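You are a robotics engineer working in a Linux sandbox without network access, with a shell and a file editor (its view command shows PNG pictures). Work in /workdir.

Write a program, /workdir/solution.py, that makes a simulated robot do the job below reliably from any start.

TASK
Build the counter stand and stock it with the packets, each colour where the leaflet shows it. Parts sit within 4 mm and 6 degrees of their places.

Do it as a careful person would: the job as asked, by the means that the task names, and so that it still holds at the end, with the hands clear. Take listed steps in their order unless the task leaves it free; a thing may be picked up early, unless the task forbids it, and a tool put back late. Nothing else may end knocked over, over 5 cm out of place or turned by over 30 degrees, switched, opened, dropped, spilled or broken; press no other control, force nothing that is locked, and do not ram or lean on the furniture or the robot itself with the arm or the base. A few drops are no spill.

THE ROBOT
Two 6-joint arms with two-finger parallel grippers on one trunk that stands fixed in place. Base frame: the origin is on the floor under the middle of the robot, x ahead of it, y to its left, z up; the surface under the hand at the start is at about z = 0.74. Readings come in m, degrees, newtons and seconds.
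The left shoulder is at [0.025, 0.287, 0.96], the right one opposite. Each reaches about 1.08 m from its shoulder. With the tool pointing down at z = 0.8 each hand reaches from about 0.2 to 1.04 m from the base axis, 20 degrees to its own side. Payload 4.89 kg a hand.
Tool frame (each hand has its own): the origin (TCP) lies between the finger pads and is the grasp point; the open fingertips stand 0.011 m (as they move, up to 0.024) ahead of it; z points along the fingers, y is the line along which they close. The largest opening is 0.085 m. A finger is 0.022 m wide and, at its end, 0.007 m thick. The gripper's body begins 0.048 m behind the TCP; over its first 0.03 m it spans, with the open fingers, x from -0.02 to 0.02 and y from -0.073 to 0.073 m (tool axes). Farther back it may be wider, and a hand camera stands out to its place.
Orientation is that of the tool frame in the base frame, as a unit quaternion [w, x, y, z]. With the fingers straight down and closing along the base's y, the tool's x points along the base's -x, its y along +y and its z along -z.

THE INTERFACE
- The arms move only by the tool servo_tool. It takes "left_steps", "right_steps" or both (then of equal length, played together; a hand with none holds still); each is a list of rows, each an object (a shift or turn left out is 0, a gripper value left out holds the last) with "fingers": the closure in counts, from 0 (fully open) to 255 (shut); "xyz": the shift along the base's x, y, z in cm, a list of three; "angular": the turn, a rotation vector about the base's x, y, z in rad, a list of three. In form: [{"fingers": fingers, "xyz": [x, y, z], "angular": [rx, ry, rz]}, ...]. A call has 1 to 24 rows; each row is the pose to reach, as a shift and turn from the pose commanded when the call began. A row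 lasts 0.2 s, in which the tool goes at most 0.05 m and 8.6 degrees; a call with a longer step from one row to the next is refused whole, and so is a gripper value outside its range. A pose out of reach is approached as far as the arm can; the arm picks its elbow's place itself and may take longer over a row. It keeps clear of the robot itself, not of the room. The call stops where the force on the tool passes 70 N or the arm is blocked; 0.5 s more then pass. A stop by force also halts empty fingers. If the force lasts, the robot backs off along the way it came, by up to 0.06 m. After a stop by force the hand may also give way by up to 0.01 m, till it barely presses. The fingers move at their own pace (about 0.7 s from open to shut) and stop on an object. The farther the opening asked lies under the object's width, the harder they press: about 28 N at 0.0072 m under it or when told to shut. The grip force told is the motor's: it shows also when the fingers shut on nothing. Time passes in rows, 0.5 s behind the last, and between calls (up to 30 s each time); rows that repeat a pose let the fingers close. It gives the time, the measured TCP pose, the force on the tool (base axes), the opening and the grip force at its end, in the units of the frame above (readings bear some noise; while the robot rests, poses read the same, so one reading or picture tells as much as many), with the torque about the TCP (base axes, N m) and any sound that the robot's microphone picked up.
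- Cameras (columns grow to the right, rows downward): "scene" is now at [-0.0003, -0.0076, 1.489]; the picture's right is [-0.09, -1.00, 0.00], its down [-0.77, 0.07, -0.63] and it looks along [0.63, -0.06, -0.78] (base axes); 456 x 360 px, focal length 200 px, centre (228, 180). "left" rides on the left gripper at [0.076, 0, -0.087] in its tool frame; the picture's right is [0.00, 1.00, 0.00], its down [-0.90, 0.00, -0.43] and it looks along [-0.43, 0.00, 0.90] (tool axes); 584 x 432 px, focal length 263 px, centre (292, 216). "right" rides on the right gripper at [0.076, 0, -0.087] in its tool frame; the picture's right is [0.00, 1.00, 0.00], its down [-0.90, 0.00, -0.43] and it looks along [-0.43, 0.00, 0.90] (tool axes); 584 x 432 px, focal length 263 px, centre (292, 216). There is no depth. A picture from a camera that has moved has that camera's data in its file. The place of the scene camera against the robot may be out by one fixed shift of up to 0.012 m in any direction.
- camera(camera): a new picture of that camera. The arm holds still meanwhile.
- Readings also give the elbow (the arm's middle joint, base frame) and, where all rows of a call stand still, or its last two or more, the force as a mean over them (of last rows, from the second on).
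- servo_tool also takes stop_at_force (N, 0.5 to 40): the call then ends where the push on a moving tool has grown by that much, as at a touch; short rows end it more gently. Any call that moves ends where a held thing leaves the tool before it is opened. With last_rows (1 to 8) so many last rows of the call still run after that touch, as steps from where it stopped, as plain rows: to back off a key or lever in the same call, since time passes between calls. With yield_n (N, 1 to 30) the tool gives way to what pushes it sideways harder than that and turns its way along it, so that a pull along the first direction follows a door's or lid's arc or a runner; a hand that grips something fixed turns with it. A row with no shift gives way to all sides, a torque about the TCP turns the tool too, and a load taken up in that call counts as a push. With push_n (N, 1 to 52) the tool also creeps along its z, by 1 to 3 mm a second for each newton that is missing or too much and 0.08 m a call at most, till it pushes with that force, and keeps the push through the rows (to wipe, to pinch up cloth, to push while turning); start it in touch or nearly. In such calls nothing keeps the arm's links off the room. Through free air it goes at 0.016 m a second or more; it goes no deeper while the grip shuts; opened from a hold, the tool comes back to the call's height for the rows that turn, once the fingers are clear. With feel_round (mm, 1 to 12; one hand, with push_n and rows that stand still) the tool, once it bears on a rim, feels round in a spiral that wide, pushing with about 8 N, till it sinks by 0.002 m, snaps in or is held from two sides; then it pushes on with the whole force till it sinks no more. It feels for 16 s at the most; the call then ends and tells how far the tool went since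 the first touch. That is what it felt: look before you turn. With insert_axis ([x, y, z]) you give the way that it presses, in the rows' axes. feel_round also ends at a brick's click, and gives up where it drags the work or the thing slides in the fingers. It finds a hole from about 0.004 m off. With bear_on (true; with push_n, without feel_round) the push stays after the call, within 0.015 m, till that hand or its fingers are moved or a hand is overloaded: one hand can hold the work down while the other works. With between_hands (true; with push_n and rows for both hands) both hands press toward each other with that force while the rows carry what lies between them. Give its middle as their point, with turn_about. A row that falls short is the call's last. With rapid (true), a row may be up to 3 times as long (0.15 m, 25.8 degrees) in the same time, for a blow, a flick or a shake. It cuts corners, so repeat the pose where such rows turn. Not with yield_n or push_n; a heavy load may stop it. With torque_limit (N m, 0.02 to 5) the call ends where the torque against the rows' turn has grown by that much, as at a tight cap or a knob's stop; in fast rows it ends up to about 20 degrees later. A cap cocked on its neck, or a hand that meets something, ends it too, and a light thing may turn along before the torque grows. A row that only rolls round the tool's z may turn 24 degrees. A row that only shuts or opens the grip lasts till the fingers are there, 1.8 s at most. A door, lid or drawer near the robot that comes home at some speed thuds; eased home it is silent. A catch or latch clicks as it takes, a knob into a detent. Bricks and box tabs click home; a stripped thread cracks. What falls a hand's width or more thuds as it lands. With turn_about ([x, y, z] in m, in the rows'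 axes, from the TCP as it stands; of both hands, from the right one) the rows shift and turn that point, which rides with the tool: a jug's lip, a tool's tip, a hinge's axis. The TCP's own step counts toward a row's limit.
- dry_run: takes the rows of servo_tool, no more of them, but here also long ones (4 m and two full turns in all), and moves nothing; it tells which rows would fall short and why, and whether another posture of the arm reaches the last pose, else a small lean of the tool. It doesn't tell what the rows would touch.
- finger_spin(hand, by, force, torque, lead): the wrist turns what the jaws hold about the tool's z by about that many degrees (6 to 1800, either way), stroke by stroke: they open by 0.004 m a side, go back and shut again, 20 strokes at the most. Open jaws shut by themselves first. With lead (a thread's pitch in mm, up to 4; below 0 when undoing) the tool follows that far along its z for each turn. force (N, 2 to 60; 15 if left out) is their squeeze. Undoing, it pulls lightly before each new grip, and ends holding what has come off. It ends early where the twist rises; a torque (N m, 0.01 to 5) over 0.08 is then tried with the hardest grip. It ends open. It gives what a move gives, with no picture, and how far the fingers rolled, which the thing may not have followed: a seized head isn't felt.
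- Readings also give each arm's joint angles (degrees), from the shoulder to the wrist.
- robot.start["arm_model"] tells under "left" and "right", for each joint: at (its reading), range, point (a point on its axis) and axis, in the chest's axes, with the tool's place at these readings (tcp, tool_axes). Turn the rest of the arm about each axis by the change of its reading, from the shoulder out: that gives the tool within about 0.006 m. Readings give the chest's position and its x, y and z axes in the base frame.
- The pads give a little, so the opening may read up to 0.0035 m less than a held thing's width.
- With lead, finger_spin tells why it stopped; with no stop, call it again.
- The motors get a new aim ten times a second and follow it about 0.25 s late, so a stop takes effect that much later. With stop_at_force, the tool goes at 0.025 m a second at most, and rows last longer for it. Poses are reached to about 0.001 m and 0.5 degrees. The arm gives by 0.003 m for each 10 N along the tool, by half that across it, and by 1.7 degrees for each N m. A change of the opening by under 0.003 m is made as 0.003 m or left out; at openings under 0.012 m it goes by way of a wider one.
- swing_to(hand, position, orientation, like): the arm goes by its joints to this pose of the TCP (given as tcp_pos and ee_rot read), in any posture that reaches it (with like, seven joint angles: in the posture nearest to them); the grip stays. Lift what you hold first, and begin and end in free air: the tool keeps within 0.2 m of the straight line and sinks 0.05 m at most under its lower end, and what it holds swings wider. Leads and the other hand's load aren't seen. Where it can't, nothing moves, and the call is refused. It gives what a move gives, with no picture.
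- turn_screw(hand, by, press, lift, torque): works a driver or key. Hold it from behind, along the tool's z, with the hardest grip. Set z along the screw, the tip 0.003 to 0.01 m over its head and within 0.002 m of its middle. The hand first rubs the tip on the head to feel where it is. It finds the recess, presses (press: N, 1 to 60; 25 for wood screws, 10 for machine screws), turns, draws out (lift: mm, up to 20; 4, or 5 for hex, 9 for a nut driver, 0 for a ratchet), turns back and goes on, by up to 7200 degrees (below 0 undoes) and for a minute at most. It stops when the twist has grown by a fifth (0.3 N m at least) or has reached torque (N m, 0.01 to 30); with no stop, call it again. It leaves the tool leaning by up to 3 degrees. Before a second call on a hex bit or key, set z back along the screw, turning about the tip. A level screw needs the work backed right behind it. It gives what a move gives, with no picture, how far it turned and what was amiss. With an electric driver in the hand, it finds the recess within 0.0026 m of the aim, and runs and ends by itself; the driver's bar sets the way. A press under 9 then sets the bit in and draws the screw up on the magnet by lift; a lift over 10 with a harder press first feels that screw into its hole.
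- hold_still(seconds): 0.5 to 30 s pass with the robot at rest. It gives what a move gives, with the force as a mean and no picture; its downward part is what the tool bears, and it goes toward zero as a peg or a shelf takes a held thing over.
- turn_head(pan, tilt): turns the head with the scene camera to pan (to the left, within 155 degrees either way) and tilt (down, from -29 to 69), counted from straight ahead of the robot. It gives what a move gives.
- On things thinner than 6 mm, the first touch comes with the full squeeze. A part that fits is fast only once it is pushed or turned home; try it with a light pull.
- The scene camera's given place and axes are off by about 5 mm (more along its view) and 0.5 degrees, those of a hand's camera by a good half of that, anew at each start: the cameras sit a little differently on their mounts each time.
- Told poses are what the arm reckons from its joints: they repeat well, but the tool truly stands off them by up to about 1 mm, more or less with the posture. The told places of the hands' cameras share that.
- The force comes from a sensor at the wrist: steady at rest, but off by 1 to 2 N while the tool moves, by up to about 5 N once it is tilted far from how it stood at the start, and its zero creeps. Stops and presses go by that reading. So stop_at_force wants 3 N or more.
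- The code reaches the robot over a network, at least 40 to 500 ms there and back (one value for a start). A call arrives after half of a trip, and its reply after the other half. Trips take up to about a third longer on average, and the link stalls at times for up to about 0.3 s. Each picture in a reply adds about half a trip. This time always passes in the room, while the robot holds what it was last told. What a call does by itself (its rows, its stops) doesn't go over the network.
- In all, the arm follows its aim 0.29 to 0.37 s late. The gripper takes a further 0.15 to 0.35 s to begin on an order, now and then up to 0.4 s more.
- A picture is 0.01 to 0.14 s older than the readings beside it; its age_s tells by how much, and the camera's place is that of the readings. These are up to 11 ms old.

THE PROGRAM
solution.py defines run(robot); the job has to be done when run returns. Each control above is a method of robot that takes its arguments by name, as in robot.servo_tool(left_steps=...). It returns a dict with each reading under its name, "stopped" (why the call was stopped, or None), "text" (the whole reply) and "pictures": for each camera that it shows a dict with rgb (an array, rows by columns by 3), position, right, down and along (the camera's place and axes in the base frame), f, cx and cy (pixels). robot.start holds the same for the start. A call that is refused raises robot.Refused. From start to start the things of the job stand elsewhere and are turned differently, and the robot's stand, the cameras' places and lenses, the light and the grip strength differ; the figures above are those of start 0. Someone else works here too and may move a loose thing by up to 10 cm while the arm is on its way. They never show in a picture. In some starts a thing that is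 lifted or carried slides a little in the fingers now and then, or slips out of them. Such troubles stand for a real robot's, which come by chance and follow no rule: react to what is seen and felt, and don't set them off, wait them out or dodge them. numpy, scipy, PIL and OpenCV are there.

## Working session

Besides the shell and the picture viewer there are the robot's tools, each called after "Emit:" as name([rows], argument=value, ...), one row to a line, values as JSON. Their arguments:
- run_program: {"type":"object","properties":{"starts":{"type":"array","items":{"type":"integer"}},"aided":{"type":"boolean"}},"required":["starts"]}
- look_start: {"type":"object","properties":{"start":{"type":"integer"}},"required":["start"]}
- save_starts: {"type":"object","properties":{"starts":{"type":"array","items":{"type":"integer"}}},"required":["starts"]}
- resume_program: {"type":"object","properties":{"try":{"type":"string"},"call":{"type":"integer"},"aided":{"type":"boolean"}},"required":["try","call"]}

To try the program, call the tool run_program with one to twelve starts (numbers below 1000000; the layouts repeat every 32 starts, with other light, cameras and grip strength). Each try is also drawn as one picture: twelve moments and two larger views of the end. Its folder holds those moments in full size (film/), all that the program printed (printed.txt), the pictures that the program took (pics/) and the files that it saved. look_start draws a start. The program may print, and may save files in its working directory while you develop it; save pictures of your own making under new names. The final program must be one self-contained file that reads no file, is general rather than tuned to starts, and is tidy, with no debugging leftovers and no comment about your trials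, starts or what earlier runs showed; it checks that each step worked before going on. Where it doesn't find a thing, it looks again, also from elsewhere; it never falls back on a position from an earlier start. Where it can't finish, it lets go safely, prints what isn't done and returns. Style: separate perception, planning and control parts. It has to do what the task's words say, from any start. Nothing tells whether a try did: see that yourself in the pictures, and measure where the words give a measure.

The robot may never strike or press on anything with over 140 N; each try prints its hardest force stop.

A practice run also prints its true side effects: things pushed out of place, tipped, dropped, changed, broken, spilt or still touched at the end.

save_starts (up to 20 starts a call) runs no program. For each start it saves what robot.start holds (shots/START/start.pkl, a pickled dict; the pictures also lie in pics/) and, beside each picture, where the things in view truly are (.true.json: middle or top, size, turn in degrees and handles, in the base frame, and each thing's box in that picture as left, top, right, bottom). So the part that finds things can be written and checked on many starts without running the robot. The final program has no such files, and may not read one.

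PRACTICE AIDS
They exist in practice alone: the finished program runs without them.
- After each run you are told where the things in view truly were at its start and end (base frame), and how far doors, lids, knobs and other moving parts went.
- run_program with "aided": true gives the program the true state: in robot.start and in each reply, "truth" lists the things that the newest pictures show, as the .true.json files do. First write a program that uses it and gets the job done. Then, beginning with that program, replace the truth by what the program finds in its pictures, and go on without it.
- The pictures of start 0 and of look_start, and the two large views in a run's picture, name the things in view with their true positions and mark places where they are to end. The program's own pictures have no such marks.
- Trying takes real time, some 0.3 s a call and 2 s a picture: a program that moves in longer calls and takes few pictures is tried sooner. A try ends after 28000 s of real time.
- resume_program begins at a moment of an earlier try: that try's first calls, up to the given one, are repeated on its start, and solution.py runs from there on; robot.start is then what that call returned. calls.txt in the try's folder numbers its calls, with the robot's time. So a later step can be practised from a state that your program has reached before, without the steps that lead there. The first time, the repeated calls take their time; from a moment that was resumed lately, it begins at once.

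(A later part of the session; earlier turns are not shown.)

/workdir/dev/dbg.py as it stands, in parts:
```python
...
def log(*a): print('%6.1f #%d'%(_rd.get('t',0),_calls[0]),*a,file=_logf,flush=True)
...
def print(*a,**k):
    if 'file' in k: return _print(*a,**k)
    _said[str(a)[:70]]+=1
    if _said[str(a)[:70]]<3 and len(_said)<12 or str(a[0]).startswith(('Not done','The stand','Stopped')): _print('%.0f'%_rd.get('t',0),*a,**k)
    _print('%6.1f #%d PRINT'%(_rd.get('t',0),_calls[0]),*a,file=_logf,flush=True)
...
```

Emit:
run_program(starts=[75,82,85,92,72,89], aided=true)

```text
start 75: the program ran to its end; ended at 1928 s after 667 calls; force stops 0; side effects: none; picture: runs/020_start75/film.png
truly, at the start (base frame, m): stand base middle [0.655, -0.215, 0.761], turned -90.0 degrees; stepped side middle [0.621, 0.226, 0.791], turned -91.0 degrees; pocket shelf middle [0.66, 0.116, 0.751], turned 173.0 degrees; sign post middle [0.77, 0.222, 0.81], turned -91.0 degrees; stepped side middle [0.62, 0.186, 0.791], turned -91.0 degrees; pocket shelf middle [0.675, -0.002, 0.751], turned -1.0 degrees; sign post middle [0.769, 0.182, 0.81], turned -91.0 degrees; header sign middle [0.805, -0.515, 0.774], turned -90.0 degrees; shop packet middle [0.55, -0.418, 0.753], turned 96.0 degrees; shop packet middle [0.729, -0.429, 0.753], turned -90.0 degrees; shop packet middle [0.555, -0.604, 0.753], turned -137.0 degrees; shop packet middle [0.647, -0.599, 0.753], turned -95.0 degrees; shop packet middle [0.423, -0.497, 0.749], turned -169.0 degrees; shop packet middle [0.647, -0.514, 0.753], turned -85.0 degrees; shop packet middle [0.729, -0.599, 0.753], turned -95.0 degrees; shop packet middle [0.647, -0.429, 0.753], turned -90.0 degrees
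truly, at the end (base frame, m): stand base middle [0.655, -0.215, 0.761], turned -90.0 degrees; stepped side middle [0.678, -0.098, 0.79], turned -90.0 degrees; pocket shelf middle [0.717, -0.215, 0.831], turned 90.0 degrees; sign post middle [0.495, -0.149, 0.746], turned 180.0 degrees; stepped side middle [0.678, -0.332, 0.79], turned -90.0 degrees; pocket shelf middle [0.639, -0.215, 0.796], turned -90.0 degrees; sign post middle [0.775, -0.299, 0.82], turned -91.0 degrees; header sign middle [0.805, -0.515, 0.774], turned -90.0 degrees; shop packet middle [0.55, -0.418, 0.753], turned 96.0 degrees; shop packet middle [0.729, -0.429, 0.753], turned -90.0 degrees; shop packet middle [0.555, -0.604, 0.753], turned -137.0 degrees; shop packet middle [0.647, -0.599, 0.753], turned -95.0 degrees; shop packet middle [0.423, -0.497, 0.749], turned -169.0 degrees; shop packet middle [0.647, -0.514, 0.753], turned -85.0 degrees; shop packet middle [0.729, -0.599, 0.753], turned -95.0 degrees; shop packet middle [0.647, -0.429, 0.753], turned -90.0 degrees
363 left post: the post slipped out of the left hand
607 left post: no grip brings the post to its place
791 left post: no grip brings the post to its place
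1928 Not done: left post, header, packets

start 82: the program ran to its end; ended at 1083 s after 512 calls; force stops 0; side effects: none; picture: runs/020_start82/film.png
truly, at the start (base frame, m): stand base middle [0.655, -0.165, 0.761], turned -90.0 degrees; stepped side middle [0.607, 0.283, 0.791], turned -89.0 degrees; pocket shelf middle [0.693, 0.162, 0.751], turned 2.0 degrees; sign post middle [0.757, 0.287, 0.81], turned -89.0 degrees; stepped side middle [0.608, 0.243, 0.791], turned -89.0 degrees; pocket shelf middle [0.672, 0.058, 0.751], turned 1.0 degrees; sign post middle [0.758, 0.247, 0.81], turned -89.0 degrees; header sign middle [0.805, -0.465, 0.774], turned -90.0 degrees; shop packet middle [0.565, -0.549, 0.753], turned -95.0 degrees; shop packet middle [0.729, -0.379, 0.753], turned -90.0 degrees; shop packet middle [0.565, -0.464, 0.753], turned -85.0 degrees; shop packet middle [0.647, -0.549, 0.753], turned -95.0 degrees; shop packet middle [0.551, -0.374, 0.753], turned -150.0 degrees; shop packet middle [0.647, -0.464, 0.753], turned -85.0 degrees; shop packet middle [0.742, -0.564, 0.753], turned -97.0 degrees; shop packet middle [0.647, -0.379, 0.753], turned -90.0 degrees
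truly, at the end (base frame, m): stand base middle [0.655, -0.165, 0.761], turned -90.0 degrees; stepped side middle [0.678, -0.048, 0.79], turned -90.0 degrees; pocket shelf middle [0.69, 0.162, 0.751], turned 2.0 degrees; sign post middle [0.757, 0.287, 0.81], turned -89.0 degrees; stepped side middle [0.678, -0.282, 0.79], turned -90.0 degrees; pocket shelf middle [0.639, -0.164, 0.796], turned 90.0 degrees; sign post middle [0.758, 0.247, 0.81], turned -89.0 degrees; header sign middle [0.805, -0.465, 0.774], turned -90.0 degrees; shop packet middle [0.565, -0.549, 0.753], turned -95.0 degrees; shop packet middle [0.729, -0.379, 0.753], turned -90.0 degrees; shop packet middle [0.565, -0.464, 0.753], turned -85.0 degrees; shop packet middle [0.647, -0.549, 0.753], turned -95.0 degrees; shop packet middle [0.551, -0.374, 0.753], turned -150.0 degrees; shop packet middle [0.647, -0.464, 0.753], turned -85.0 degrees; shop packet middle [0.742, -0.564, 0.753], turned -97.0 degrees; shop packet middle [0.647, -0.379, 0.753], turned -90.0 degrees
184 lower shelf: the shelf slipped out of the left hand
298 upper shelf: the shelf slipped out of the right hand
371 upper shelf: the shelf slipped out of the right hand
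512 upper shelf: no grip brings the shelf to its place
606 upper shelf: no grip brings the shelf to its place
1083 Not done: upper shelf, right post, left post, header, packets

start 85: the program ran to its end; ended at 1516 s after 634 calls; force stops 0; side effects: none; picture: runs/020_start85/film.png
truly, at the start (base frame, m): stand base middle [0.655, -0.115, 0.761], turned -90.0 degrees; stepped side middle [0.665, 0.343, 0.791], turned -94.0 degrees; pocket shelf middle [0.716, 0.215, 0.751], turned -4.0 degrees; sign post middle [0.815, 0.332, 0.81], turned -94.0 degrees; stepped side middle [0.663, 0.303, 0.791], turned -94.0 degrees; pocket shelf middle [0.709, 0.112, 0.751], turned -4.0 degrees; sign post middle [0.812, 0.292, 0.81], turned -94.0 degrees; header sign middle [0.805, -0.415, 0.774], turned -90.0 degrees; shop packet middle [0.548, -0.514, 0.753], turned -83.0 degrees; shop packet middle [0.741, -0.314, 0.753], turned -36.0 degrees; shop packet middle [0.565, -0.415, 0.753], turned -85.0 degrees; shop packet middle [0.647, -0.5, 0.753], turned -95.0 degrees; shop packet middle [0.427, -0.329, 0.749], turned 82.0 degrees; shop packet middle [0.647, -0.415, 0.753], turned -85.0 degrees; shop packet middle [0.754, -0.5, 0.753], turned 88.0 degrees; shop packet middle [0.647, -0.33, 0.753], turned -90.0 degrees
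truly, at the end (base frame, m): stand base middle [0.655, -0.115, 0.761], turned -90.0 degrees; stepped side middle [0.678, 0.002, 0.79], turned -90.0 degrees; pocket shelf middle [0.639, -0.115, 0.796], turned -90.0 degrees; sign post middle [0.815, 0.332, 0.81], turned -94.0 degrees; stepped side middle [0.678, -0.232, 0.79], turned -90.0 degrees; pocket shelf middle [0.708, 0.112, 0.751], turned -4.0 degrees; sign post middle [0.812, 0.292, 0.81], turned -94.0 degrees; header sign middle [0.805, -0.415, 0.774], turned -90.0 degrees; shop packet middle [0.548, -0.514, 0.753], turned -83.0 degrees; shop packet middle [0.741, -0.314, 0.753], turned -36.0 degrees; shop packet middle [0.565, -0.415, 0.753], turned -85.0 degrees; shop packet middle [0.647, -0.5, 0.753], turned -95.0 degrees; shop packet middle [0.427, -0.329, 0.749], turned 82.0 degrees; shop packet middle [0.647, -0.415, 0.753], turned -85.0 degrees; shop packet middle [0.754, -0.5, 0.753], turned 88.0 degrees; shop packet middle [0.647, -0.33, 0.753], turned -90.0 degrees
208 lower shelf: the shelf slipped out of the right hand
361 lower shelf: no grip brings the shelf to its place
462 lower shelf: no grip brings the shelf to its place
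473 lower shelf: the shelf is not where it was
680 upper shelf: no grip brings the shelf to its place
782 upper shelf: no grip brings the shelf to its place
1515 Not done: upper shelf, right post, left post, header, packets

start 92: the program ran to its end; ended at 796 s after 482 calls; force stops 0; side effects: none; picture: runs/020_start92/film.png
truly, at the start (base frame, m): stand base middle [0.755, -0.215, 0.761], turned -90.0 degrees; stepped side middle [0.709, 0.237, 0.791], turned -88.0 degrees; pocket shelf middle [0.773, 0.115, 0.751], turned 2.0 degrees; sign post middle [0.859, 0.242, 0.81], turned -88.0 degrees; stepped side middle [0.711, 0.197, 0.791], turned -88.0 degrees; pocket shelf middle [0.777, 0.012, 0.751], turned 2.0 degrees; sign post middle [0.861, 0.202, 0.81], turned -88.0 degrees; header sign middle [0.905, -0.515, 0.774], turned -90.0 degrees; shop packet middle [0.665, -0.6, 0.753], turned -95.0 degrees; shop packet middle [0.852, -0.412, 0.753], turned -174.0 degrees; shop packet middle [0.562, -0.553, 0.749], turned -175.0 degrees; shop packet middle [0.747, -0.6, 0.753], turned -95.0 degrees; shop packet middle [0.665, -0.43, 0.753], turned -90.0 degrees; shop packet middle [0.747, -0.515, 0.753], turned -85.0 degrees; shop packet middle [0.829, -0.6, 0.753], turned -95.0 degrees; shop packet middle [0.747, -0.43, 0.753], turned -90.0 degrees
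truly, at the end (base frame, m): stand base middle [0.755, -0.215, 0.761], turned -90.0 degrees; stepped side middle [0.778, -0.098, 0.79], turned -90.0 degrees; pocket shelf middle [0.817, -0.215, 0.831], turned 90.0 degrees; sign post middle [0.875, -0.13, 0.82], turned -88.0 degrees; stepped side middle [0.778, -0.332, 0.79], turned -90.0 degrees; pocket shelf middle [0.739, -0.215, 0.796], turned -90.0 degrees; sign post middle [0.875, -0.3, 0.82], turned -118.0 degrees; header sign middle [0.875, -0.215, 0.899], turned -90.0 degrees; shop packet middle [0.66, -0.141, 0.763], turned -89.0 degrees; shop packet middle [0.817, -0.143, 0.837], turned -88.0 degrees; shop packet middle [0.741, -0.212, 0.802], turned -180.0 degrees; shop packet middle [0.739, -0.142, 0.802], turned -90.0 degrees; shop packet middle [0.661, -0.282, 0.763], turned -90.0 degrees; shop packet middle [0.818, -0.213, 0.837], turned -89.0 degrees; shop packet middle [0.662, -0.213, 0.763], turned -90.0 degrees; shop packet middle [0.739, -0.285, 0.802], turned -91.0 degrees
796 The stand is built and stocked.

start 72: the program ran to its end; ended at 786 s after 477 calls; force stops 0; side effects: none; picture: runs/020_start72/film.png
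truly, at the start (base frame, m): stand base middle [0.805, 0.048, 0.761], turned -90.0 degrees; stepped side middle [0.76, 0.487, 0.791], turned -90.0 degrees; pocket shelf middle [0.82, 0.363, 0.751], turned 0.0 degrees; stepped side middle [0.76, 0.447, 0.791], turned -90.0 degrees; pocket shelf middle [0.842, 0.256, 0.751], turned 2.0 degrees; sign post middle [0.91, 0.447, 0.81], turned -90.0 degrees; header sign middle [0.955, -0.265, 0.774], turned -90.0 degrees; shop packet middle [0.509, -0.215, 0.749], turned -142.0 degrees; shop packet middle [0.879, -0.18, 0.753], turned -90.0 degrees; shop packet middle [0.712, -0.284, 0.753], turned -97.0 degrees; shop packet middle [0.797, -0.35, 0.753], turned -95.0 degrees; shop packet middle [0.674, -0.429, 0.75], turned -178.0 degrees; shop packet middle [0.797, -0.265, 0.753], turned -85.0 degrees; shop packet middle [0.879, -0.35, 0.753], turned -95.0 degrees; shop packet middle [0.797, -0.18, 0.753], turned -90.0 degrees; shop packet middle [0.879, -0.265, 0.753], turned -85.0 degrees
truly, at the end (base frame, m): stand base middle [0.805, 0.048, 0.761], turned -90.0 degrees; stepped side middle [0.827, 0.165, 0.79], turned -90.0 degrees; pocket shelf middle [0.867, 0.048, 0.831], turned -90.0 degrees; sign post middle [0.925, 0.134, 0.82], turned -90.0 degrees; stepped side middle [0.828, -0.069, 0.79], turned -90.0 degrees; pocket shelf middle [0.789, 0.048, 0.796], turned 90.0 degrees; sign post middle [0.924, -0.037, 0.82], turned -90.0 degrees; header sign middle [0.925, 0.049, 0.899], turned -90.0 degrees; shop packet middle [0.712, -0.024, 0.763], turned 180.0 degrees; shop packet middle [0.866, -0.021, 0.837], turned -90.0 degrees; shop packet middle [0.788, 0.05, 0.802], turned -90.0 degrees; shop packet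 middle [0.868, 0.044, 0.837], turned -90.0 degrees; shop packet middle [0.71, 0.12, 0.763], turned -85.0 degrees; shop packet middle [0.788, -0.022, 0.802], turned -89.0 degrees; shop packet middle [0.866, 0.119, 0.837], turned -85.0 degrees; shop packet middle [0.787, 0.121, 0.802], turned -90.0 degrees
786 The stand is built and stocked.

start 89: the program ran to its end; ended at 781 s after 452 calls; force stops 0; side effects: none; picture: runs/020_start89/film.png
truly, at the start (base frame, m): stand base middle [0.655, -0.115, 0.761], turned -90.0 degrees; stepped side middle [0.622, 0.346, 0.791], turned -96.0 degrees; pocket shelf middle [0.668, 0.216, 0.751], turned -6.0 degrees; sign post middle [0.771, 0.33, 0.81], turned -96.0 degrees; stepped side middle [0.618, 0.306, 0.791], turned -96.0 degrees; pocket shelf middle [0.658, 0.114, 0.751], turned -6.0 degrees; sign post middle [0.767, 0.29, 0.81], turned -96.0 degrees; header sign middle [0.805, -0.415, 0.774], turned -90.0 degrees; shop packet middle [0.453, -0.343, 0.749], turned 177.0 degrees; shop packet middle [0.868, -0.196, 0.749], turned -178.0 degrees; shop packet middle [0.565, -0.414, 0.753], turned -85.0 degrees; shop packet middle [0.647, -0.499, 0.753], turned -95.0 degrees; shop packet middle [0.565, -0.329, 0.753], turned -90.0 degrees; shop packet middle [0.647, -0.414, 0.753], turned -85.0 degrees; shop packet middle [0.729, -0.499, 0.753], turned -95.0 degrees; shop packet middle [0.647, -0.329, 0.753], turned -90.0 degrees
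truly, at the end (base frame, m): stand base middle [0.655, -0.115, 0.761], turned -90.0 degrees; stepped side middle [0.679, 0.002, 0.79], turned -90.0 degrees; pocket shelf middle [0.718, -0.115, 0.831], turned -90.0 degrees; sign post middle [0.775, -0.03, 0.82], turned -96.0 degrees; stepped side middle [0.678, -0.232, 0.79], turned -90.0 degrees; pocket shelf middle [0.64, -0.115, 0.796], turned -90.0 degrees; sign post middle [0.775, -0.2, 0.82], turned -130.0 degrees; header sign middle [0.775, -0.115, 0.899], turned -90.0 degrees; shop packet middle [0.559, -0.046, 0.763], turned -179.0 degrees; shop packet middle [0.558, -0.111, 0.763], turned -90.0 degrees; shop packet middle [0.56, -0.185, 0.763], turned -91.0 degrees; shop packet middle [0.637, -0.049, 0.802], turned -90.0 degrees; shop packet middle [0.638, -0.117, 0.802], turned -90.0 degrees; shop packet middle [0.716, -0.112, 0.837], turned -89.0 degrees; shop packet middle [0.716, -0.049, 0.837], turned -90.0 degrees; shop packet middle [0.638, -0.182, 0.802], turned -90.0 degrees
781 The stand is built and stocked.
```

```bash
cd /workdir/runs; grep -n "PRINT" 020_start82/log.txt | head; awk '$1>150 && $1<200' 020_start82/log.txt | cut -c1-230 | head -60
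```

```text
212: 183.9 #97 PRINT lower shelf: the shelf slipped out of the left hand
331: 298.3 #159 PRINT upper shelf: the shelf slipped out of the right hand
393: 371.2 #193 PRINT upper shelf: the shelf slipped out of the right hand
501: 512.2 #256 PRINT upper shelf: no grip brings the shelf to its place
575: 606.0 #298 PRINT upper shelf: no grip brings the shelf to its place
649: 698.6 #340 PRINT upper shelf: no grip brings the shelf to its place
723: 793.0 #382 PRINT upper shelf: no grip brings the shelf to its place
797: 888.2 #424 PRINT upper shelf: no grip brings the shelf to its place
871: 983.1 #466 PRINT upper shelf: no grip brings the shelf to its place
945:1075.2 #508 PRINT upper shelf: no grip brings the shelf to its place
 150.9 #77   L 2 f None  (692.7 -47.1 828.0 yaw -0.2 lean 0.6) d [-0.29  0.27  0.19] F [ 0.2 -0.8 -0.3] w 6.0 g 30.8
 150.9 #77 SET_IN  
 154.4 #78   L 14 f None {'stop_at_force': 4} (693.1 -47.9 808.8 yaw -0.2 lean 0.5) d [ 0.11 -0.53  2.99] F [0.1 0.  0.6] M [-0.01, -0.06, 0.01] w 6.0 g 30.7 stopped in row 14 (left hand): the force on the tool changed by as much 
 156.9 #79   L 8 f None {'stop_at_force': 18} (693.1 -47.9 808.7 yaw 0.2 lean 0.2) d [ 0.11 -0.53 10.4 ] F [ 0.1 -0.2  0.3] M [0.01, -0.05, 0.01] w 6.0 g 30.5 stopped in row 8 (left hand): the force on the tool changed by as much 
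 158.0 #80   L 2 f None  (693.1 -47.8 808.7 yaw 0.2 lean 0.2) d [0.  0.1 0. ] F [0.1 0.  0. ] w 6.0 g 30.5
 158.0 #80 LEAVE left side
 159.3 #81   L 1 f 171  (693.1 -47.8 808.6 yaw 0.2 lean 0.2) d [ 0.   0.1 -0.1] F [ 0.3 -0.3 -0.1] w 28.0 g 0.0
 161.2 #82   L 6 f None  (692.7 -46.7 878.3 yaw 0.2 lean 0.2) d [-0.4   1.06 -0.45] F [ 0.1 -0.3 -1.1] w 28.0 g 0.1
 161.2 #83    view 29 left
 161.2 #84    view 30 right
 161.2 #84    fit [29, 30] 0.1s
 161.2 #84        base  (655.0 -164.7 737.8 yaw -0.1 lean 0.3) by [ 0.61  0.03  0.05 -0.   -0.01 -0.03] seen 810 m 0.85
 161.2 #84        side  (23.0 -116.9 2.0 yaw 0.0 lean 0.2) by [-0.07 -0.04  0.02  0.   -0.01 -0.  ] seen 44 m 0.84
 161.2 #84        side  (23.2 117.3 2.0 yaw 0.1 lean 0.4) by [ 0.24  0.32  0.36  0.21 -0.31  0.09] seen 326 m 0.90
 161.2 #84 FILL lower shelf
 161.2 #84 FETCH lower shelf
 161.2 #84 EXAMINE shelf
 161.2 #84 PARK right
 165.2 #85   R 14 f None  (440.1 -520.1 1040.1 yaw -0.1 lean 0.1) d [ 0.1 -0.1  0.1] F [ 0.2 -0.7 -0.4] w 85.2 g 0.1
 168.1 #86   L 9 f 0  (627.9 16.1 901.9 yaw 44.9 lean 20.8) d [-0.23 -0.1  -0.18] F [ 0.  -0.4 -0.5] w 85.2 g 0.0
 168.1 #87    view 31 left
 172.6 #88   L 16 f 0  (628.3 97.8 902.5 yaw -45.1 lean 21.1) d [ 0.17 -0.15  0.42] F [ 0.5  0.6 -0.5] w 85.2 g 0.0
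 172.6 #89    view 32 left
 172.6 #89    wide [31, 32] 0.1s shelf  (672.8 57.8 741.7 yaw -88.7 lean 0.3) by [-0.38 -0.03 -2.01  0.26  0.2  -0.14] seen 1072 m 0.93
 172.6 #89 TAKE 
 175.3 #90   L 9 f 177  (707.8 58.9 799.7 yaw -89.0 lean 0.4) d [ 0.23  0.44 -0.6 ] F [-0.2  0.6  0. ] w 26.0 g 0.0
 175.3 #91    view 33 left
 175.3 #91    fit [33] 0.0s
 175.3 #91        shelf  (671.9 58.5 741.7 yaw -88.7 lean 0.3) by [-0.74 -0.89 -0.03 -0.02 -0.4  -0.  ] seen 502 m 0.92
 176.6 #92   L 2 f None  (706.3 59.7 799.8 yaw -88.9 lean 0.4) d [-0.37  0.31 -0.46] F [ 0.1  1.  -0.8] w 26.0 g 0.1
 178.7 #93   L 7 f None {'stop_at_force': 5} (706.6 59.6 773.0 yaw -88.9 lean 0.4) d [-0.19  0.21  0.29] F [-0.5 -0.2 -0.1] M [0.03, -0.07, 0.01] w 26.0 g 0.0
 180.3 #94   L 1 f 255  (706.6 59.6 772.9 yaw -88.4 lean 0.4) d [-0.19  0.21  0.19] F [-0.6 -0.8  0.2] w 4.0 g 28.5
 182.2 #95   L 6 f None  (706.2 59.6 812.8 yaw -88.4 lean 0.5) d [-0.59  0.21  0.09] F [-0.1  0.2 -1.3] w 4.0 g 27.9
 182.2 #95 LINE_UP  
 182.2 #96    view 34 left
 182.2 #96    wide [34] 0.0s shelf left (-0.2 -35.4 31.4 yaw 0.0 lean 0.3) by [ 0.19 -0.43 -0.5   0.17 -0.23 -0.05] seen 372 m 0.90
 182.2 #96    fit [34] 0.0s
 182.2 #96        shelf left (-0.2 -35.4 31.4 yaw 0.0 lean 0.3) by [-0.   -0.01  0.    0.01  0.    0.  ] seen 372 m 0.90
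 182.2 #96        base  (653.4 -165.3 738.2 yaw -0.2 lean 0.3) by [-1.61 -0.59  0.4   0.02 -0.02 -0.13] seen 48 m 0.81
 182.2 #96        side  (23.2 117.3 2.0 yaw 0.1 lean 0.4) by [0. 0. 0. 0. 0. 0.] seen 0 m 0.00
 183.9 #97   L 19 f None  (702.1 46.2 887.6 yaw -82.3 lean 0.5) d [ 65.12 176.07  27.48] F [0.5 0.  0. ] w 0.0 g 24.2 stopped in row 5 (left hand): the held thing left the tool; the commanded pose is now the measured one
 183.9 #97   !! line_up Setback('the shelf slipped out of the left hand')
 183.9 #97   !! fill Setback('the shelf slipped out of the left hand')
 183.9 #97 PRINT lower shelf: the shelf slipped out of the left hand
 183.9 #97 RECOVER
 183.9 #97 PARK right
 185.1 #98   R 2 f None  (440.1 -520.0 1040.1 yaw 0.0 lean 0.1) d [0.1 0.  0.1] F [ 0.7 -0.7 -0.5] w 85.2 g 0.1
 185.1 #98 WITHDRAW left
 186.6 #99   L 4 f None  (701.8 46.2 906.8 yaw -82.5 lean 0.5) d [-0.3  0.2 -0.7] F [ 0.3  0.4 -0.5] w 0.0 g 24.5
 186.6 #99 SEEK shelf
 189.9 #100   L 13 f 0  (670.5 -4.7 955.8 yaw -0.5 lean 12.4) d [-0.23  0.25  0.07] F [ 0.   0.5 -0.6] w 85.2 g 0.1
 193.2 #101   L 13 f 0  (642.6 -51.8 999.8 yaw 74.9 lean 17.9) d [ 0.22 -0.56  0.07] F [-0.6 -0.2 -0.6] w 85.2 g 0.1
 193.2 #102    view 35 left
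 196.7 #103   L 13 f 0  (571.1 41.2 1000.0 yaw -0.2 lean 18.2) d [-0.36  0.01  0.27] F [0.1 0.2 0.4] w 85.2 g 0.1
 196.7 #104    view 36 left
```

```bash
cd /workdir/runs; awk '$1>355 && $1<520' 020_start82/log.txt | grep -v "  L \|  R \|view" | cut -c1-230 | head -70
```

```text
 355.9 #186    wide [64, 65] 0.1s shelf  (692.7 162.3 741.6 yaw -88.2 lean 0.4) by [ 0.41 -0.34  0.36  0.01  0.11 -0.01] seen 1053 m 0.94
 355.9 #186 TAKE 
 355.9 #186 PARK left
 364.8 #189    fit [66] 0.0s
 364.8 #189        shelf  (692.6 161.3 741.6 yaw -88.2 lean 0.4) by [ 1.04 -0.19 -0.01 -0.13  0.09  0.04] seen 493 m 0.92
 371.2 #193   !! take Setback('the shelf slipped out of the right hand')
 371.2 #193   !! fetch Setback('the shelf slipped out of the right hand')
 371.2 #193   !! fill Setback('the shelf slipped out of the right hand')
 371.2 #193 PRINT upper shelf: the shelf slipped out of the right hand
 371.2 #193 RECOVER
 371.2 #193 PARK left
 372.3 #194 WITHDRAW right
 373.8 #195 SEEK shelf
 373.8 #195 PARK right
 393.7 #204 IDENTIFY shelf  
 393.7 #204    find shelf [67, 68, 69, 70] 1.1s [('(690.7 162.5 754.4 yaw -88.2 lean 1.0)', np.float64(0.92))] guesses [0.81, 0.78, 0.76, 0.71, 0.71, 0.7, 0.69, 0.69, 0.68, 0.68]
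 393.7 #204 REVIEW
 393.7 #204 CHECK_STAND
 393.7 #204 PARK right
 403.9 #209 PARK left
 415.9 #215    fit [71, 72, 73, 74] 0.4s
 415.9 #215        base  (656.2 -164.7 738.5 yaw -0.0 lean 0.5) by [-0.05 -0.07 -0.01  0.02 -0.04 -0.  ] seen 2574 m 0.87
 415.9 #215        shelf  (-15.7 0.5 48.1 yaw -0.1 lean 0.2) by [ 0.12  0.02 -0.03 -0.03 -0.01 -0.01] seen 2166 m 0.95
 415.9 #215    STAND right side 433/0.90 [0.6, -0.4, -0.1, -0.4, -0.3, -0.2]; left side 467/0.88 [0.6, 0.7, 0.1, 0.4, -0.1, 0.2]; lower shelf 2166/0.95 [0.3, 0.5, 0.5, -0.0, -0.2, -0.1];
 415.9 #215 FILL upper shelf
 415.9 #215 FETCH upper shelf
 415.9 #215 EXAMINE shelf
 415.9 #215 PARK right
 428.5 #220    wide [75, 76] 0.0s shelf  (690.4 162.3 753.5 yaw -88.1 lean 0.4) by [-0.28 -0.28  0.98 -0.25 -0.75 -0.04] seen 523 m 0.74
 428.5 #220 RELAY shelf upper shelf
 428.5 #220 DRAG 
 434.6 #222    fit [77] 0.0s
 434.6 #222        shelf  (690.4 162.3 753.5 yaw -88.0 lean 0.3) by [ 0.08  0.01 -0.05  0.16 -0.01 -0.16] seen 56 m 0.79
 443.8 #226 EXAMINE shelf
 451.2 #230    wide [78, 79] 0.0s shelf  (690.2 162.2 753.4 yaw -88.1 lean 0.4) by [-0.16 -0.21  0.12 -0.18 -0.11  0.16] seen 516 m 0.74
 451.2 #230 RELAY shelf upper shelf
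 451.2 #230 DRAG 
 457.3 #232    fit [80] 0.0s
 457.3 #232        shelf  (690.2 162.4 753.4 yaw -88.0 lean 0.3) by [ 0.2   0.02 -0.04  0.12 -0.   -0.12] seen 56 m 0.46
 466.6 #236 EXAMINE shelf
 474.0 #240    wide [81, 82] 0.0s shelf  (690.4 162.3 753.6 yaw -88.1 lean 0.3) by [-0.12  0.17 -0.17 -0.08 -0.11  0.11] seen 516 m 0.75
 474.0 #240 RELAY shelf upper shelf
 474.0 #240 DRAG 
 480.4 #242    fit [83] 0.0s
 480.4 #242        shelf  (690.4 162.3 753.7 yaw -88.0 lean 0.1) by [ 0.02  0.02 -0.06  0.16 -0.   -0.1 ] seen 56 m 0.80
 489.6 #246 EXAMINE shelf
 497.0 #250    wide [84, 85] 0.0s shelf  (690.3 162.2 753.5 yaw -88.1 lean 0.3) by [-0.1  -0.09  0.2  -0.17  0.01  0.11] seen 521 m 0.73
 497.0 #250 RELAY shelf upper shelf
 497.0 #250 DRAG 
 502.9 #252    fit [86] 0.0s
 502.9 #252        shelf  (690.3 162.4 753.5 yaw -88.0 lean 0.1) by [ 0.25  0.01 -0.06  0.17 -0.   -0.1 ] seen 56 m 0.82
 512.2 #256   !! fetch Setback('no grip brings the shelf to its place')
 512.2 #256   !! fill Setback('no grip brings the shelf to its place')
 512.2 #256 PRINT upper shelf: no grip brings the shelf to its place
 512.2 #256 RECOVER
 512.2 #256 PARK right
 513.3 #257 WITHDRAW left
 514.8 #258 FILL upper shelf
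 514.8 #258 FETCH upper shelf
 514.8 #258 EXAMINE shelf
```

```bash
cd /workdir/runs; cat > ../dev/grips.py <<'EOF'
import sys,glob,re
for d in sorted(sum((glob.glob('/workdir/runs/%s_*'%r) for r in sys.argv[1:]),[])):
    try: L=open(d+'/log.txt').read().split('\n')
    except: continue
    o=[]; name=''
    for l in L:
        m=re.search(r'#\d+ EXAMINE (\w+)',l)
        if m: name=m[1]
        m=re.search(r' ([LR]) 1 f (255|99) .*lean ([\d.]+)\).* w ([\d.]+) g ([\d.]+)',l)
        if m: o.append('%s%s/%.0f/%.0fN/%.0f'%(m[1],name[:2],float(m[4]),float(m[5]),float(m[3])) if m[2]=='255' else 'p')
        if 'PRINT' in l and 'slipped' in l: o.append('SLIP')
    print(d[-11:],' '.join(o))
EOF
python3 ../dev/grips.py 012 013 014 015 016 017 018 020
```

```text
013_start14 L/6/22N/12 L/6/22N/1 L/4/20N/0 L/74/22N/0 L/12/23N/29 L/12/23N/0 R/14/22N/2
013_start33 
014_start64 
014_start65 L/6/32N/12 L/6/31N/0 L/74/33N/15 L/74/32N/0 L/12/32N/15 L/12/32N/0 R/14/33N/1 p p
014_start66 L/6/25N/36 L/6/25N/0 L/4/23N/0 L/74/26N/15 L/12/26N/42 L/12/26N/15 R/14/25N/0 p p
014_start67 L/6/21N/12 L/6/21N/0 SLIP
014_start68 L/6/29N/12 L/6/29N/0 L/4/26N/0 L/74/30N/0 L/12/30N/15 L/12/30N/0 R/14/30N/1 p p
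014_start69 L/6/26N/12 L/6/27N/0 L/4/24N/0 L/74/28N/0 L/12/27N/0 L/12/28N/0 R/14/28N/0 p p
014_start70 R/6/24N/36 L/6/24N/0 R/4/21N/1 R/74/24N/15 R/12/25N/54
014_start71 L/6/21N/12 SLIP
014_start72 L/6/29N/12 L/6/29N/0 L/4/26N/0 L/74/30N/15 L/12/30N/42 L/12/30N/15 R/14/30N/15 L/14/29N/42 p p
014_start73 R/6/34N/12 L/6/34N/12 R/4/32N/0 R/74/34N/15 R/12/35N/42 L/12/35N/42 R/14/35N/0 SLIP R/14/35N/0
015_start72 
016_start72 
017_start72 
018_start74 Lsi/6/34N/12 Lsi/6/34N/1 Lsh/4/32N/0 Lsh/74/35N/0 Lpo/12/35N/15 Lpo/12/35N/1 Rhe/14/35N/0 p p p p p p p p
018_start75 Rsi/6/44N/12 Lsi/6/43N/0 Rsh/4/41N/0 Rsh/74/45N/0 Rpo/12/45N/30 Lpo/12/45N/16 Rhe/14/45N/0 p p p p p p p p p
018_start76 Lsi/20/32N/34 Lsi/6/31N/1 Lsh/4/28N/0 Lsh/4/28N/15 Lpo/12/32N/42 Lpo/12/32N/15 Rhe/14/32N/30 p p p p p p p p p
018_start77 Lsi/75/26N/54 Lsi/6/25N/0 Lsh/4/22N/0 Lsh/4/22N/0 Lpo/12/26N/30 Lpo/12/26N/1 Rhe/14/26N/1 p p p p p p p p p p
018_start78 
018_start79 Lsi/6/37N/12 Lsi/6/37N/1 Lsh/4/34N/1 Lsh/4/34N/0 Lpo/12/38N/15 Lpo/12/38N/0 Rhe/14/38N/0 p p p p p p p p p p p
018_start80 Rsi/6/38N/13 Lsi/6/38N/1 Rsh/4/36N/1 Lsh/74/40N/0 Rpo/12/40N/30 Lpo/12/40N/1 Rhe/14/39N/0 p p p p p p p
018_start81 Lsi/6/34N/12 Lsi/6/34N/0 Lsh/4/31N/0 Lsh/74/35N/15 Lpo/12/35N/30 Lpo/12/35N/0 Rhe/14/34N/14 p p p p p p p p p p p p SLIP p
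020_start72 Lsi/6/29N/12 Lsi/6/28N/0 Lsh/4/26N/0 Lsh/74/29N/15 Lpo/12/30N/42 Lpo/12/30N/16 Rhe/14/30N/15 Lhe/14/30N/42 p p p p p p p p p
020_start75 Rsi/6/43N/12 Lsi/6/44N/0 Rsh/4/41N/0 Rsh/74/44N/0 Rpo/12/45N/30 Lpo/12/45N/16 SLIP Lpo/12/45N/0
020_start82 Rsi/6/30N/13 Lsi/6/31N/0 Lsh/4/28N/0 SLIP Lsh/4/28N/0 Rsh/4/28N/1 SLIP Rsh/4/28N/0 SLIP
020_start85 Rsi/75/30N/56 Lsi/6/28N/0 Rsh/4/27N/0 SLIP Lsh/74/30N/15
020_start89 Lsi/20/32N/45 Lsi/6/31N/0 Lsh/4/29N/0 Lsh/74/33N/0 Lpo/12/33N/31 Lpo/12/33N/1 Rhe/14/33N/0 p p p p p p p p p
020_start92 Rsi/75/30N/55 Lsi/6/28N/12 Rsh/4/26N/0 Rsh/74/30N/15 Rpo/12/30N/43 Lpo/12/30N/42 Rhe/14/30N/0 p p p p p p p p p
```

```bash
cd /workdir/runs; grep -B9 "!! .*slipped" 020_start82/log.txt | grep -v "!!" | cut -c1-250 | tail -22; echo; grep -B9 "!! .*slipped" 020_start85/log.txt | grep -v "!!"| cut -c1-250;  echo; grep -B9 "!! .*slipped" 020_start75/log.txt | grep -v "!!"| cut -c1-250
```

```text
 182.2 #96        side  (23.2 117.3 2.0 yaw 0.1 lean 0.4) by [0. 0. 0. 0. 0. 0.] seen 0 m 0.00
 183.9 #97   L 19 f None  (702.1 46.2 887.6 yaw -82.3 lean 0.5) d [ 65.12 176.07  27.48] F [0.5 0.  0. ] w 0.0 g 24.2 stopped in row 5 (left hand): the held thing left the tool; the commanded pose is now the measured one
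--
 286.3 #153   L 14 f None  (439.6 560.1 1039.6 yaw 0.0 lean 0.4) d [-0.4  0.1 -0.4] F [ 0.  -0.3 -0.7] w 85.2 g 0.1
 291.4 #154   R 22 f 177  (657.8 161.2 800.2 yaw 91.9 lean 0.4) d [-0.44  0.13  0.03] F [ 0.3 -1.6 -0.2] w 26.0 g 0.1
 291.4 #155    view 55 right
 291.4 #155    fit [55] 0.0s
 291.4 #155        shelf  (693.2 161.2 741.5 yaw -88.1 lean 0.4) by [ 1.1  -0.33 -0.01 -0.14  0.2   0.07] seen 493 m 0.92
 292.7 #156   R 2 f None  (658.4 159.8 800.0 yaw 91.9 lean 0.4) d [ 0.32 -0.01 -0.24] F [ 0.4 -0.9 -0.1] w 26.0 g 0.1
 294.8 #157   R 7 f None {'stop_at_force': 5} (658.0 160.1 772.2 yaw 91.9 lean 0.6) d [-0.15  0.28 -0.15] F [ 0.1 -1.1  1.3] M [0.15, 0.02, 0.01] w 26.0 g 0.1
 296.8 #158   R 1 f 255  (657.8 160.1 772.7 yaw 91.9 lean 0.6) d [-0.35  0.28  0.35] F [-0.1 -1.   0.9] w 4.0 g 28.5
 298.3 #159   R 6 f None  (658.1 160.0 811.9 yaw 91.9 lean 0.6) d [-0.05  0.18 -0.45] F [-0.3 -0.7 -0.1] w 0.0 g 25.0 stopped in row 6 (right hand): the held thing left the tool; the commanded pose is now the measured one
--
 359.6 #187   L 14 f None  (440.1 559.6 1040.1 yaw -0.3 lean 0.2) d [ 0.1 -0.4  0.1] F [ 0.1 -0.4 -0.2] w 85.2 g 0.1
 364.8 #188   R 22 f 177  (657.8 160.4 800.0 yaw 91.5 lean 0.4) d [ 0.32 -0.7  -0.27] F [ 0.1 -1.4  0.6] w 26.4 g 0.1
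 364.8 #189    view 66 right
 364.8 #189    fit [66] 0.0s
 364.8 #189        shelf  (692.6 161.3 741.6 yaw -88.2 lean 0.4) by [ 1.04 -0.19 -0.01 -0.13  0.09  0.04] seen 493 m 0.92
 366.0 #190   R 2 f None  (657.8 160.7 800.0 yaw 91.9 lean 0.4) d [ 0.34  0.72 -0.33] F [ 0.1 -1.3  0.7] w 26.4 g 0.0
 368.1 #191   R 7 f None {'stop_at_force': 5} (657.9 159.6 772.1 yaw 91.9 lean 0.4) d [ 0.38 -0.38 -0.32] F [ 0.2 -1.   1.3] M [0.1, 0.04, 0.01] w 26.4 g 0.0
 369.7 #192   R 1 f 255  (657.7 159.7 772.9 yaw 91.9 lean 0.4) d [ 0.18 -0.28  0.48] F [ 0.7 -0.9  2.1] w 4.0 g 27.9
 371.2 #193   R 6 f None  (657.5 159.7 812.7 yaw 91.9 lean 0.4) d [-0.02 -0.28  0.28] F [ 0.1 -1.3 -0.3] w 0.0 g 25.6 stopped in row 6 (right hand): the held thing left the tool; the commanded pose is now the measured one

 195.5 #88   L 15 f None  (440.1 559.9 1039.6 yaw -0.1 lean 0.2) d [ 0.1 -0.1 -0.4] F [ 0.5 -0.2  0.2] w 85.1 g 0.1
 200.6 #89   R 21 f 177  (673.8 115.8 801.4 yaw 85.9 lean 0.2) d [-0.15  0.65 -0.33] F [ 0.4 -0.2  0.3] w 25.5 g 0.1
 200.6 #90    view 33 right
 200.6 #90    fit [33] 0.0s
 200.6 #90        shelf  (708.6 113.1 743.7 yaw 85.8 lean 0.1) by [ 0.36  0.34  0.02 -0.09  0.06 -0.06] seen 537 m 0.84
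 202.3 #91   R 2 f None  (673.8 115.6 801.3 yaw 85.9 lean 0.2) d [ 0.25 -0.01 -0.4 ] F [ 0.5 -0.3  0. ] w 25.5 g 0.0
 204.6 #92   R 7 f None {'stop_at_force': 5} (673.4 115.5 774.5 yaw 85.9 lean 0.2) d [-0.21 -0.1  -0.05] F [0.8 0.2 0.5] M [-0.03, 0.13, -0.01] w 25.5 g 0.1
 206.4 #93   R 1 f 255  (673.4 115.5 774.6 yaw 85.9 lean 0.2) d [-0.21 -0.1   0.05] F [0.1 0.4 0.6] w 4.1 g 26.6
 208.1 #94   R 6 f None  (673.4 115.6 814.8 yaw 85.9 lean 0.1) d [-0.21 -0.    0.25] F [0.1 0.1 0. ] w 0.0 g 24.1 stopped in row 6 (right hand): the held thing left the tool; the commanded pose is now the measured one

 360.6 #181   L 6 f None  (769.2 222.0 881.7 yaw -30.3 lean 15.9) d [ 0.08 -0.52 -0.46] F [0.7 0.1 0.4] w 11.8 g 45.0
 360.6 #181 LINE_UP  
 360.6 #182    view 64 left
 360.6 #182    wide [64] 0.0s post left (26.0 -0.2 101.2 yaw -30.0 lean 15.2) by [-0.2  -0.1   0.09  0.12  0.14 -0.  ] seen 62 m 0.79
 360.6 #182    fit [64] 0.1s
 360.6 #182        post left (25.7 -0.2 100.8 yaw -30.0 lean 15.6) by [ 0.12 -0.06  0.43  0.2   0.33  0.  ] seen 61 m 0.84
 360.6 #182        base  (656.1 -214.8 737.6 yaw 0.4 lean 0.2) by [-0.17 -1.54 -0.26  0.03  0.04  0.35] seen 130 m 0.75
 360.6 #182        post  (119.4 -84.8 13.6 yaw 0.0 lean 0.2) by [0. 0. 0. 0. 0. 0.] seen 0 m 0.00
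 363.0 #183   L 11 f None  (771.7 -26.4 903.8 yaw -29.7 lean 15.4) d [ -1.55 101.75  -8.81] F [0.8 0.2 0.6] w 0.0 g 31.3 stopped in row 7 (left hand): the held thing left the tool; the commanded pose is now the measured one
```

```bash
cd /workdir/runs; awk '$1>360 && $1<620' 020_start75/log.txt | grep -v "view\|PARK" | grep -v "  [LR] .* f 0 " | cut -c1-230 | head -70
```

```text
 360.6 #181   L 6 f None  (769.2 222.0 881.7 yaw -30.3 lean 15.9) d [ 0.08 -0.52 -0.46] F [0.7 0.1 0.4] w 11.8 g 45.0
 360.6 #181 LINE_UP  
 360.6 #182    wide [64] 0.0s post left (26.0 -0.2 101.2 yaw -30.0 lean 15.2) by [-0.2  -0.1   0.09  0.12  0.14 -0.  ] seen 62 m 0.79
 360.6 #182    fit [64] 0.1s
 360.6 #182        post left (25.7 -0.2 100.8 yaw -30.0 lean 15.6) by [ 0.12 -0.06  0.43  0.2   0.33  0.  ] seen 61 m 0.84
 360.6 #182        base  (656.1 -214.8 737.6 yaw 0.4 lean 0.2) by [-0.17 -1.54 -0.26  0.03  0.04  0.35] seen 130 m 0.75
 360.6 #182        post  (119.4 -84.8 13.6 yaw 0.0 lean 0.2) by [0. 0. 0. 0. 0. 0.] seen 0 m 0.00
 363.0 #183   L 11 f None  (771.7 -26.4 903.8 yaw -29.7 lean 15.4) d [ -1.55 101.75  -8.81] F [0.8 0.2 0.6] w 0.0 g 31.3 stopped in row 7 (left hand): the held thing left the tool; the commanded pose is now the measured one
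 363.0 #183   !! line_up Setback('the post slipped out of the left hand')
 363.0 #183   !! fill Setback('the post slipped out of the left hand')
 363.0 #183 PRINT left post: the post slipped out of the left hand
 363.0 #183 RECOVER
 366.4 #184   R 13 f None  (439.6 -520.0 1039.8 yaw -0.1 lean 0.3) d [-0.4  0.  -0.2] F [0.3 0.6 0.1] w 31.8 g 0.1
 366.4 #184 WITHDRAW left
 368.0 #185   L 4 f None  (771.8 -26.4 923.6 yaw -29.7 lean 15.4) d [ 0.3  0.2 -0.2] F [0.6 0.3 0. ] w 0.0 g 32.0
 368.0 #185 SEEK post
 372.9 #186   L 20 f None  (440.1 559.4 1040.0 yaw -0.1 lean 0.3) d [ 0.1 -0.6  0. ] F [0.9 0.3 1.3] w 0.0 g 32.0
 387.4 #194 IDENTIFY post  
 387.4 #194    find post [65, 66, 67, 68] 0.4s [('(769.6 99.1 751.4 yaw -12.4 lean 90.2)', np.float64(1.0))] guesses [1.0, 0.96, 0.96, 0.94, 0.93, 0.93, 0.92, 0.92, 0.91, 0.91]
 387.4 #194 REVIEW
 387.4 #194 CHECK_STAND
 394.2 #195   R 18 f None  (439.4 -519.6 1040.2 yaw 0.1 lean 0.3) d [-0.6  0.4  0.2] F [-0.1  0.4  0.2] w 85.1 g 0.0
 405.9 #200   L 12 f None  (528.5 193.1 1023.5 yaw -0.2 lean 4.1) d [ 0.13 -0.04  0.34] F [0.4 0.8 0.6] w 84.7 g 0.0
 409.1 #201   L 12 f None  (440.0 559.5 1040.4 yaw 0.1 lean 0.4) d [ 0.  -0.5  0.4] F [0.4 0.1 1.4] w 84.7 g 0.0
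 414.9 #205    fit [69, 70, 71, 72] 0.6s
 414.9 #205        base  (655.4 -213.8 738.6 yaw 0.0 lean 0.3) by [-0.68  1.02  0.93 -0.03 -0.25 -0.32] seen 1687 m 0.92
 414.9 #205        post  (119.9 -84.8 13.2 yaw 0.0 lean 0.2) by [ 0.46  0.01 -0.45 -0.01 -0.05 -0.  ] seen 195 m 0.95
 414.9 #205    STAND right side 295/0.91 [0.8, -0.3, 0.2, -0.2, -0.2, 0.1]; left side 338/0.84 [0.3, 0.2, 0.4, 0.5, -0.5, 0.1]; lower shelf 2259/0.95 [0.4, -0.2, 0.4, -0.0, -0.1, 0.3]; upper shelf 2309/0.91 [0.2, -0.2, 0.2, 0.0, 0
 414.9 #205 FILL left post
 414.9 #205 FETCH left post
 414.9 #205 EXAMINE post
 419.0 #206   R 12 f None  (439.8 -519.9 1039.9 yaw 0.0 lean 0.0) d [-0.2  0.1 -0.1] F [0.2 0.4 0. ] w 85.1 g 0.0
 428.1 #210    wide [73, 74] 0.0s post  (770.2 98.6 748.8 yaw -12.5 lean 90.1) by [ 0.62 -2.54  0.38 -0.13 -0.01 -0.  ] seen 179 m 1.00
 428.1 #210    fit [73, 74] 0.0s
 428.1 #210        post  (742.1 -28.1 747.4 yaw -12.9 lean 89.7) by [0.31 1.26 3.16 0.24 0.01 0.  ] seen 172 m 0.84
 428.1 #210 RELAY post left post
 428.1 #210 TAKE 
 436.4 #211   L 11 f 147  (752.8 20.9 796.0 yaw -102.9 lean 0.2) d [ 0.15  0.36 -0.12] F [0.  0.4 0.9] w 36.3 g 0.0
 436.4 #212    fit [75] 0.0s
 436.4 #212        post  (770.5 99.2 748.8 yaw -12.8 lean 90.1) by [ 0.15 -0.01 -0.6   0.04 -0.13 -0.  ] seen 85 m 0.94
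 437.9 #213   L 2 f None  (752.6 20.5 796.2 yaw -102.8 lean 0.2) d [-0.15 -0.62  0.13] F [0.  0.2 0.8] w 36.3 g 0.0
 440.1 #214   L 7 f None {'stop_at_force': 5} (752.6 21.4 768.2 yaw -102.8 lean 0.3) d [-0.15  0.28  0.31] F [0.  0.7 1.1] M [-0.11, -0.01, 0.02] w 36.3 g 0.0
 441.8 #215   L 1 f 255  (752.6 21.5 768.3 yaw -102.8 lean 0.3) d [-0.15  0.38  0.41] F [0.1 1.  1.3] w 11.8 g 45.0
 443.8 #216   L 6 f None  (752.5 21.5 807.6 yaw -102.8 lean 0.3) d [-0.25  0.38 -0.29] F [ 0.  -0.2 -0.2] w 11.8 g 45.2
 443.8 #216 SET_DOWN 
 443.8 #216 LINE_UP  
 443.8 #217    wide [76] 0.0s post left (79.8 -0.4 21.0 yaw -90.0 lean 89.2) by [-0.36 -1.84  0.18 -0.83  0.02 -0.  ] seen 53 m 0.96
 443.8 #217    fit [76] 0.0s
 443.8 #217        post left (79.7 -0.4 21.2 yaw -90.0 lean 89.2) by [-0.02 -0.13  0.14  0.01  0.03  0.  ] seen 53 m 0.94
 443.8 #217        base  (656.0 -214.4 738.6 yaw 0.0 lean 0.3) by [ 0.58 -0.59  0.04  0.    0.    0.  ] seen 15 m 0.53
 443.8 #217        post  (119.9 -84.8 13.2 yaw 0.0 lean 0.2) by [0. 0. 0. 0. 0. 0.] seen 0 m 0.00
 448.6 #218   L 18 f None  (415.5 -238.6 816.5 yaw -90.2 lean 0.9) d [ 0.29 -0.13  0.07] F [0.2 0.1 1.4] w 11.8 g 44.6
 449.8 #219   L 2 f None  (415.5 -238.6 816.8 yaw -90.2 lean 0.9) d [ 0.29 -0.13  0.37] F [0.3 0.3 1.4] w 11.8 g 45.4
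 456.5 #223    wide [77, 78] 0.0s post left (79.4 -0.5 20.3 yaw 90.0 lean 90.2) by [-0.48  0.89  0.27  0.65  0.05 -0.  ] seen 114 m 0.96
 456.5 #223    fit [77, 78] 0.2s
 456.5 #223        post left (79.3 -0.5 20.2 yaw 89.9 lean 90.2) by [-0.03  0.02  0.13 -0.01  0.02  0.  ] seen 114 m 0.96
 456.5 #223        base  (654.8 -214.5 739.5 yaw 0.0 lean 0.2) by [-1.13 -0.08  0.87 -0.19  0.09 -0.04] seen 537 m 0.98
 456.5 #223        post  (119.9 -84.8 13.2 yaw 0.0 lean 0.2) by [0. 0. 0. 0. 0. 0.] seen 0 m 0.00
 459.5 #224   L 7 f None  (415.3 -237.8 796.2 yaw -89.7 lean 0.5) d [ 0.    0.06 -0.2 ] F [0.8 0.3 1. ] w 11.8 g 44.8
 459.5 #226    wide [79, 80] 0.0s post left (79.3 -0.4 20.4 yaw 90.0 lean 90.2) by [-0.41 -0.12  0.04 -0.02 -0.01 -0.  ] seen 115 m 0.97
 459.5 #226    fit [79, 80] 0.1s
 459.5 #226        post left (79.4 -0.4 20.3 yaw 90.0 lean 90.3) by [-0.01  0.06 -0.16 -0.06  0.    0.  ] seen 114 m 0.98
 459.5 #226        base  (654.6 -214.5 739.2 yaw -0.0 lean 0.1) by [-0.19  0.02 -0.29 -0.03  0.02 -0.03] seen 458 m 0.97
 459.5 #226        post  (119.9 -84.8 13.2 yaw 0.0 lean 0.2) by [0. 0. 0. 0. 0. 0.] seen 0 m 0.00
 461.4 #227   L 2 f None  (415.3 -237.7 796.4 yaw -90.2 lean 0.0) d [-0.03  0.31  0.05] F [0.3 0.6 1. ] w 11.8 g 44.9
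 465.8 #228   L 18 f None {'stop_at_force': 4} (415.4 -238.1 764.5 yaw -90.2 lean 0.0) d [ 0.07 -0.09  0.15] F [0.6 0.  1.6] M [-0.02, 0.1, 0.05] w 11.8 g 45.2
 467.6 #229   L 1 f 147  (415.4 -238.0 764.5 yaw -89.8 lean 0.4) d [0.07 0.01 0.15] F [0.4 0.3 0.7] w 35.9 g 0.1
 469.0 #230   L 3 f None  (415.4 -237.9 792.1 yaw -89.8 lean 0.4) d [0.07 0.11 0.06] F [0.6 0.4 0.1] w 35.9 g 0.1
 469.0 #230 EXAMINE post
 472.6 #231   L 13 f None  (428.3 201.4 928.0 yaw -40.6 lean 0.2) d [-0.63 -0.1  -0.61] F [ 0.  -0.2  1.1] w 35.9 g 0.2
```

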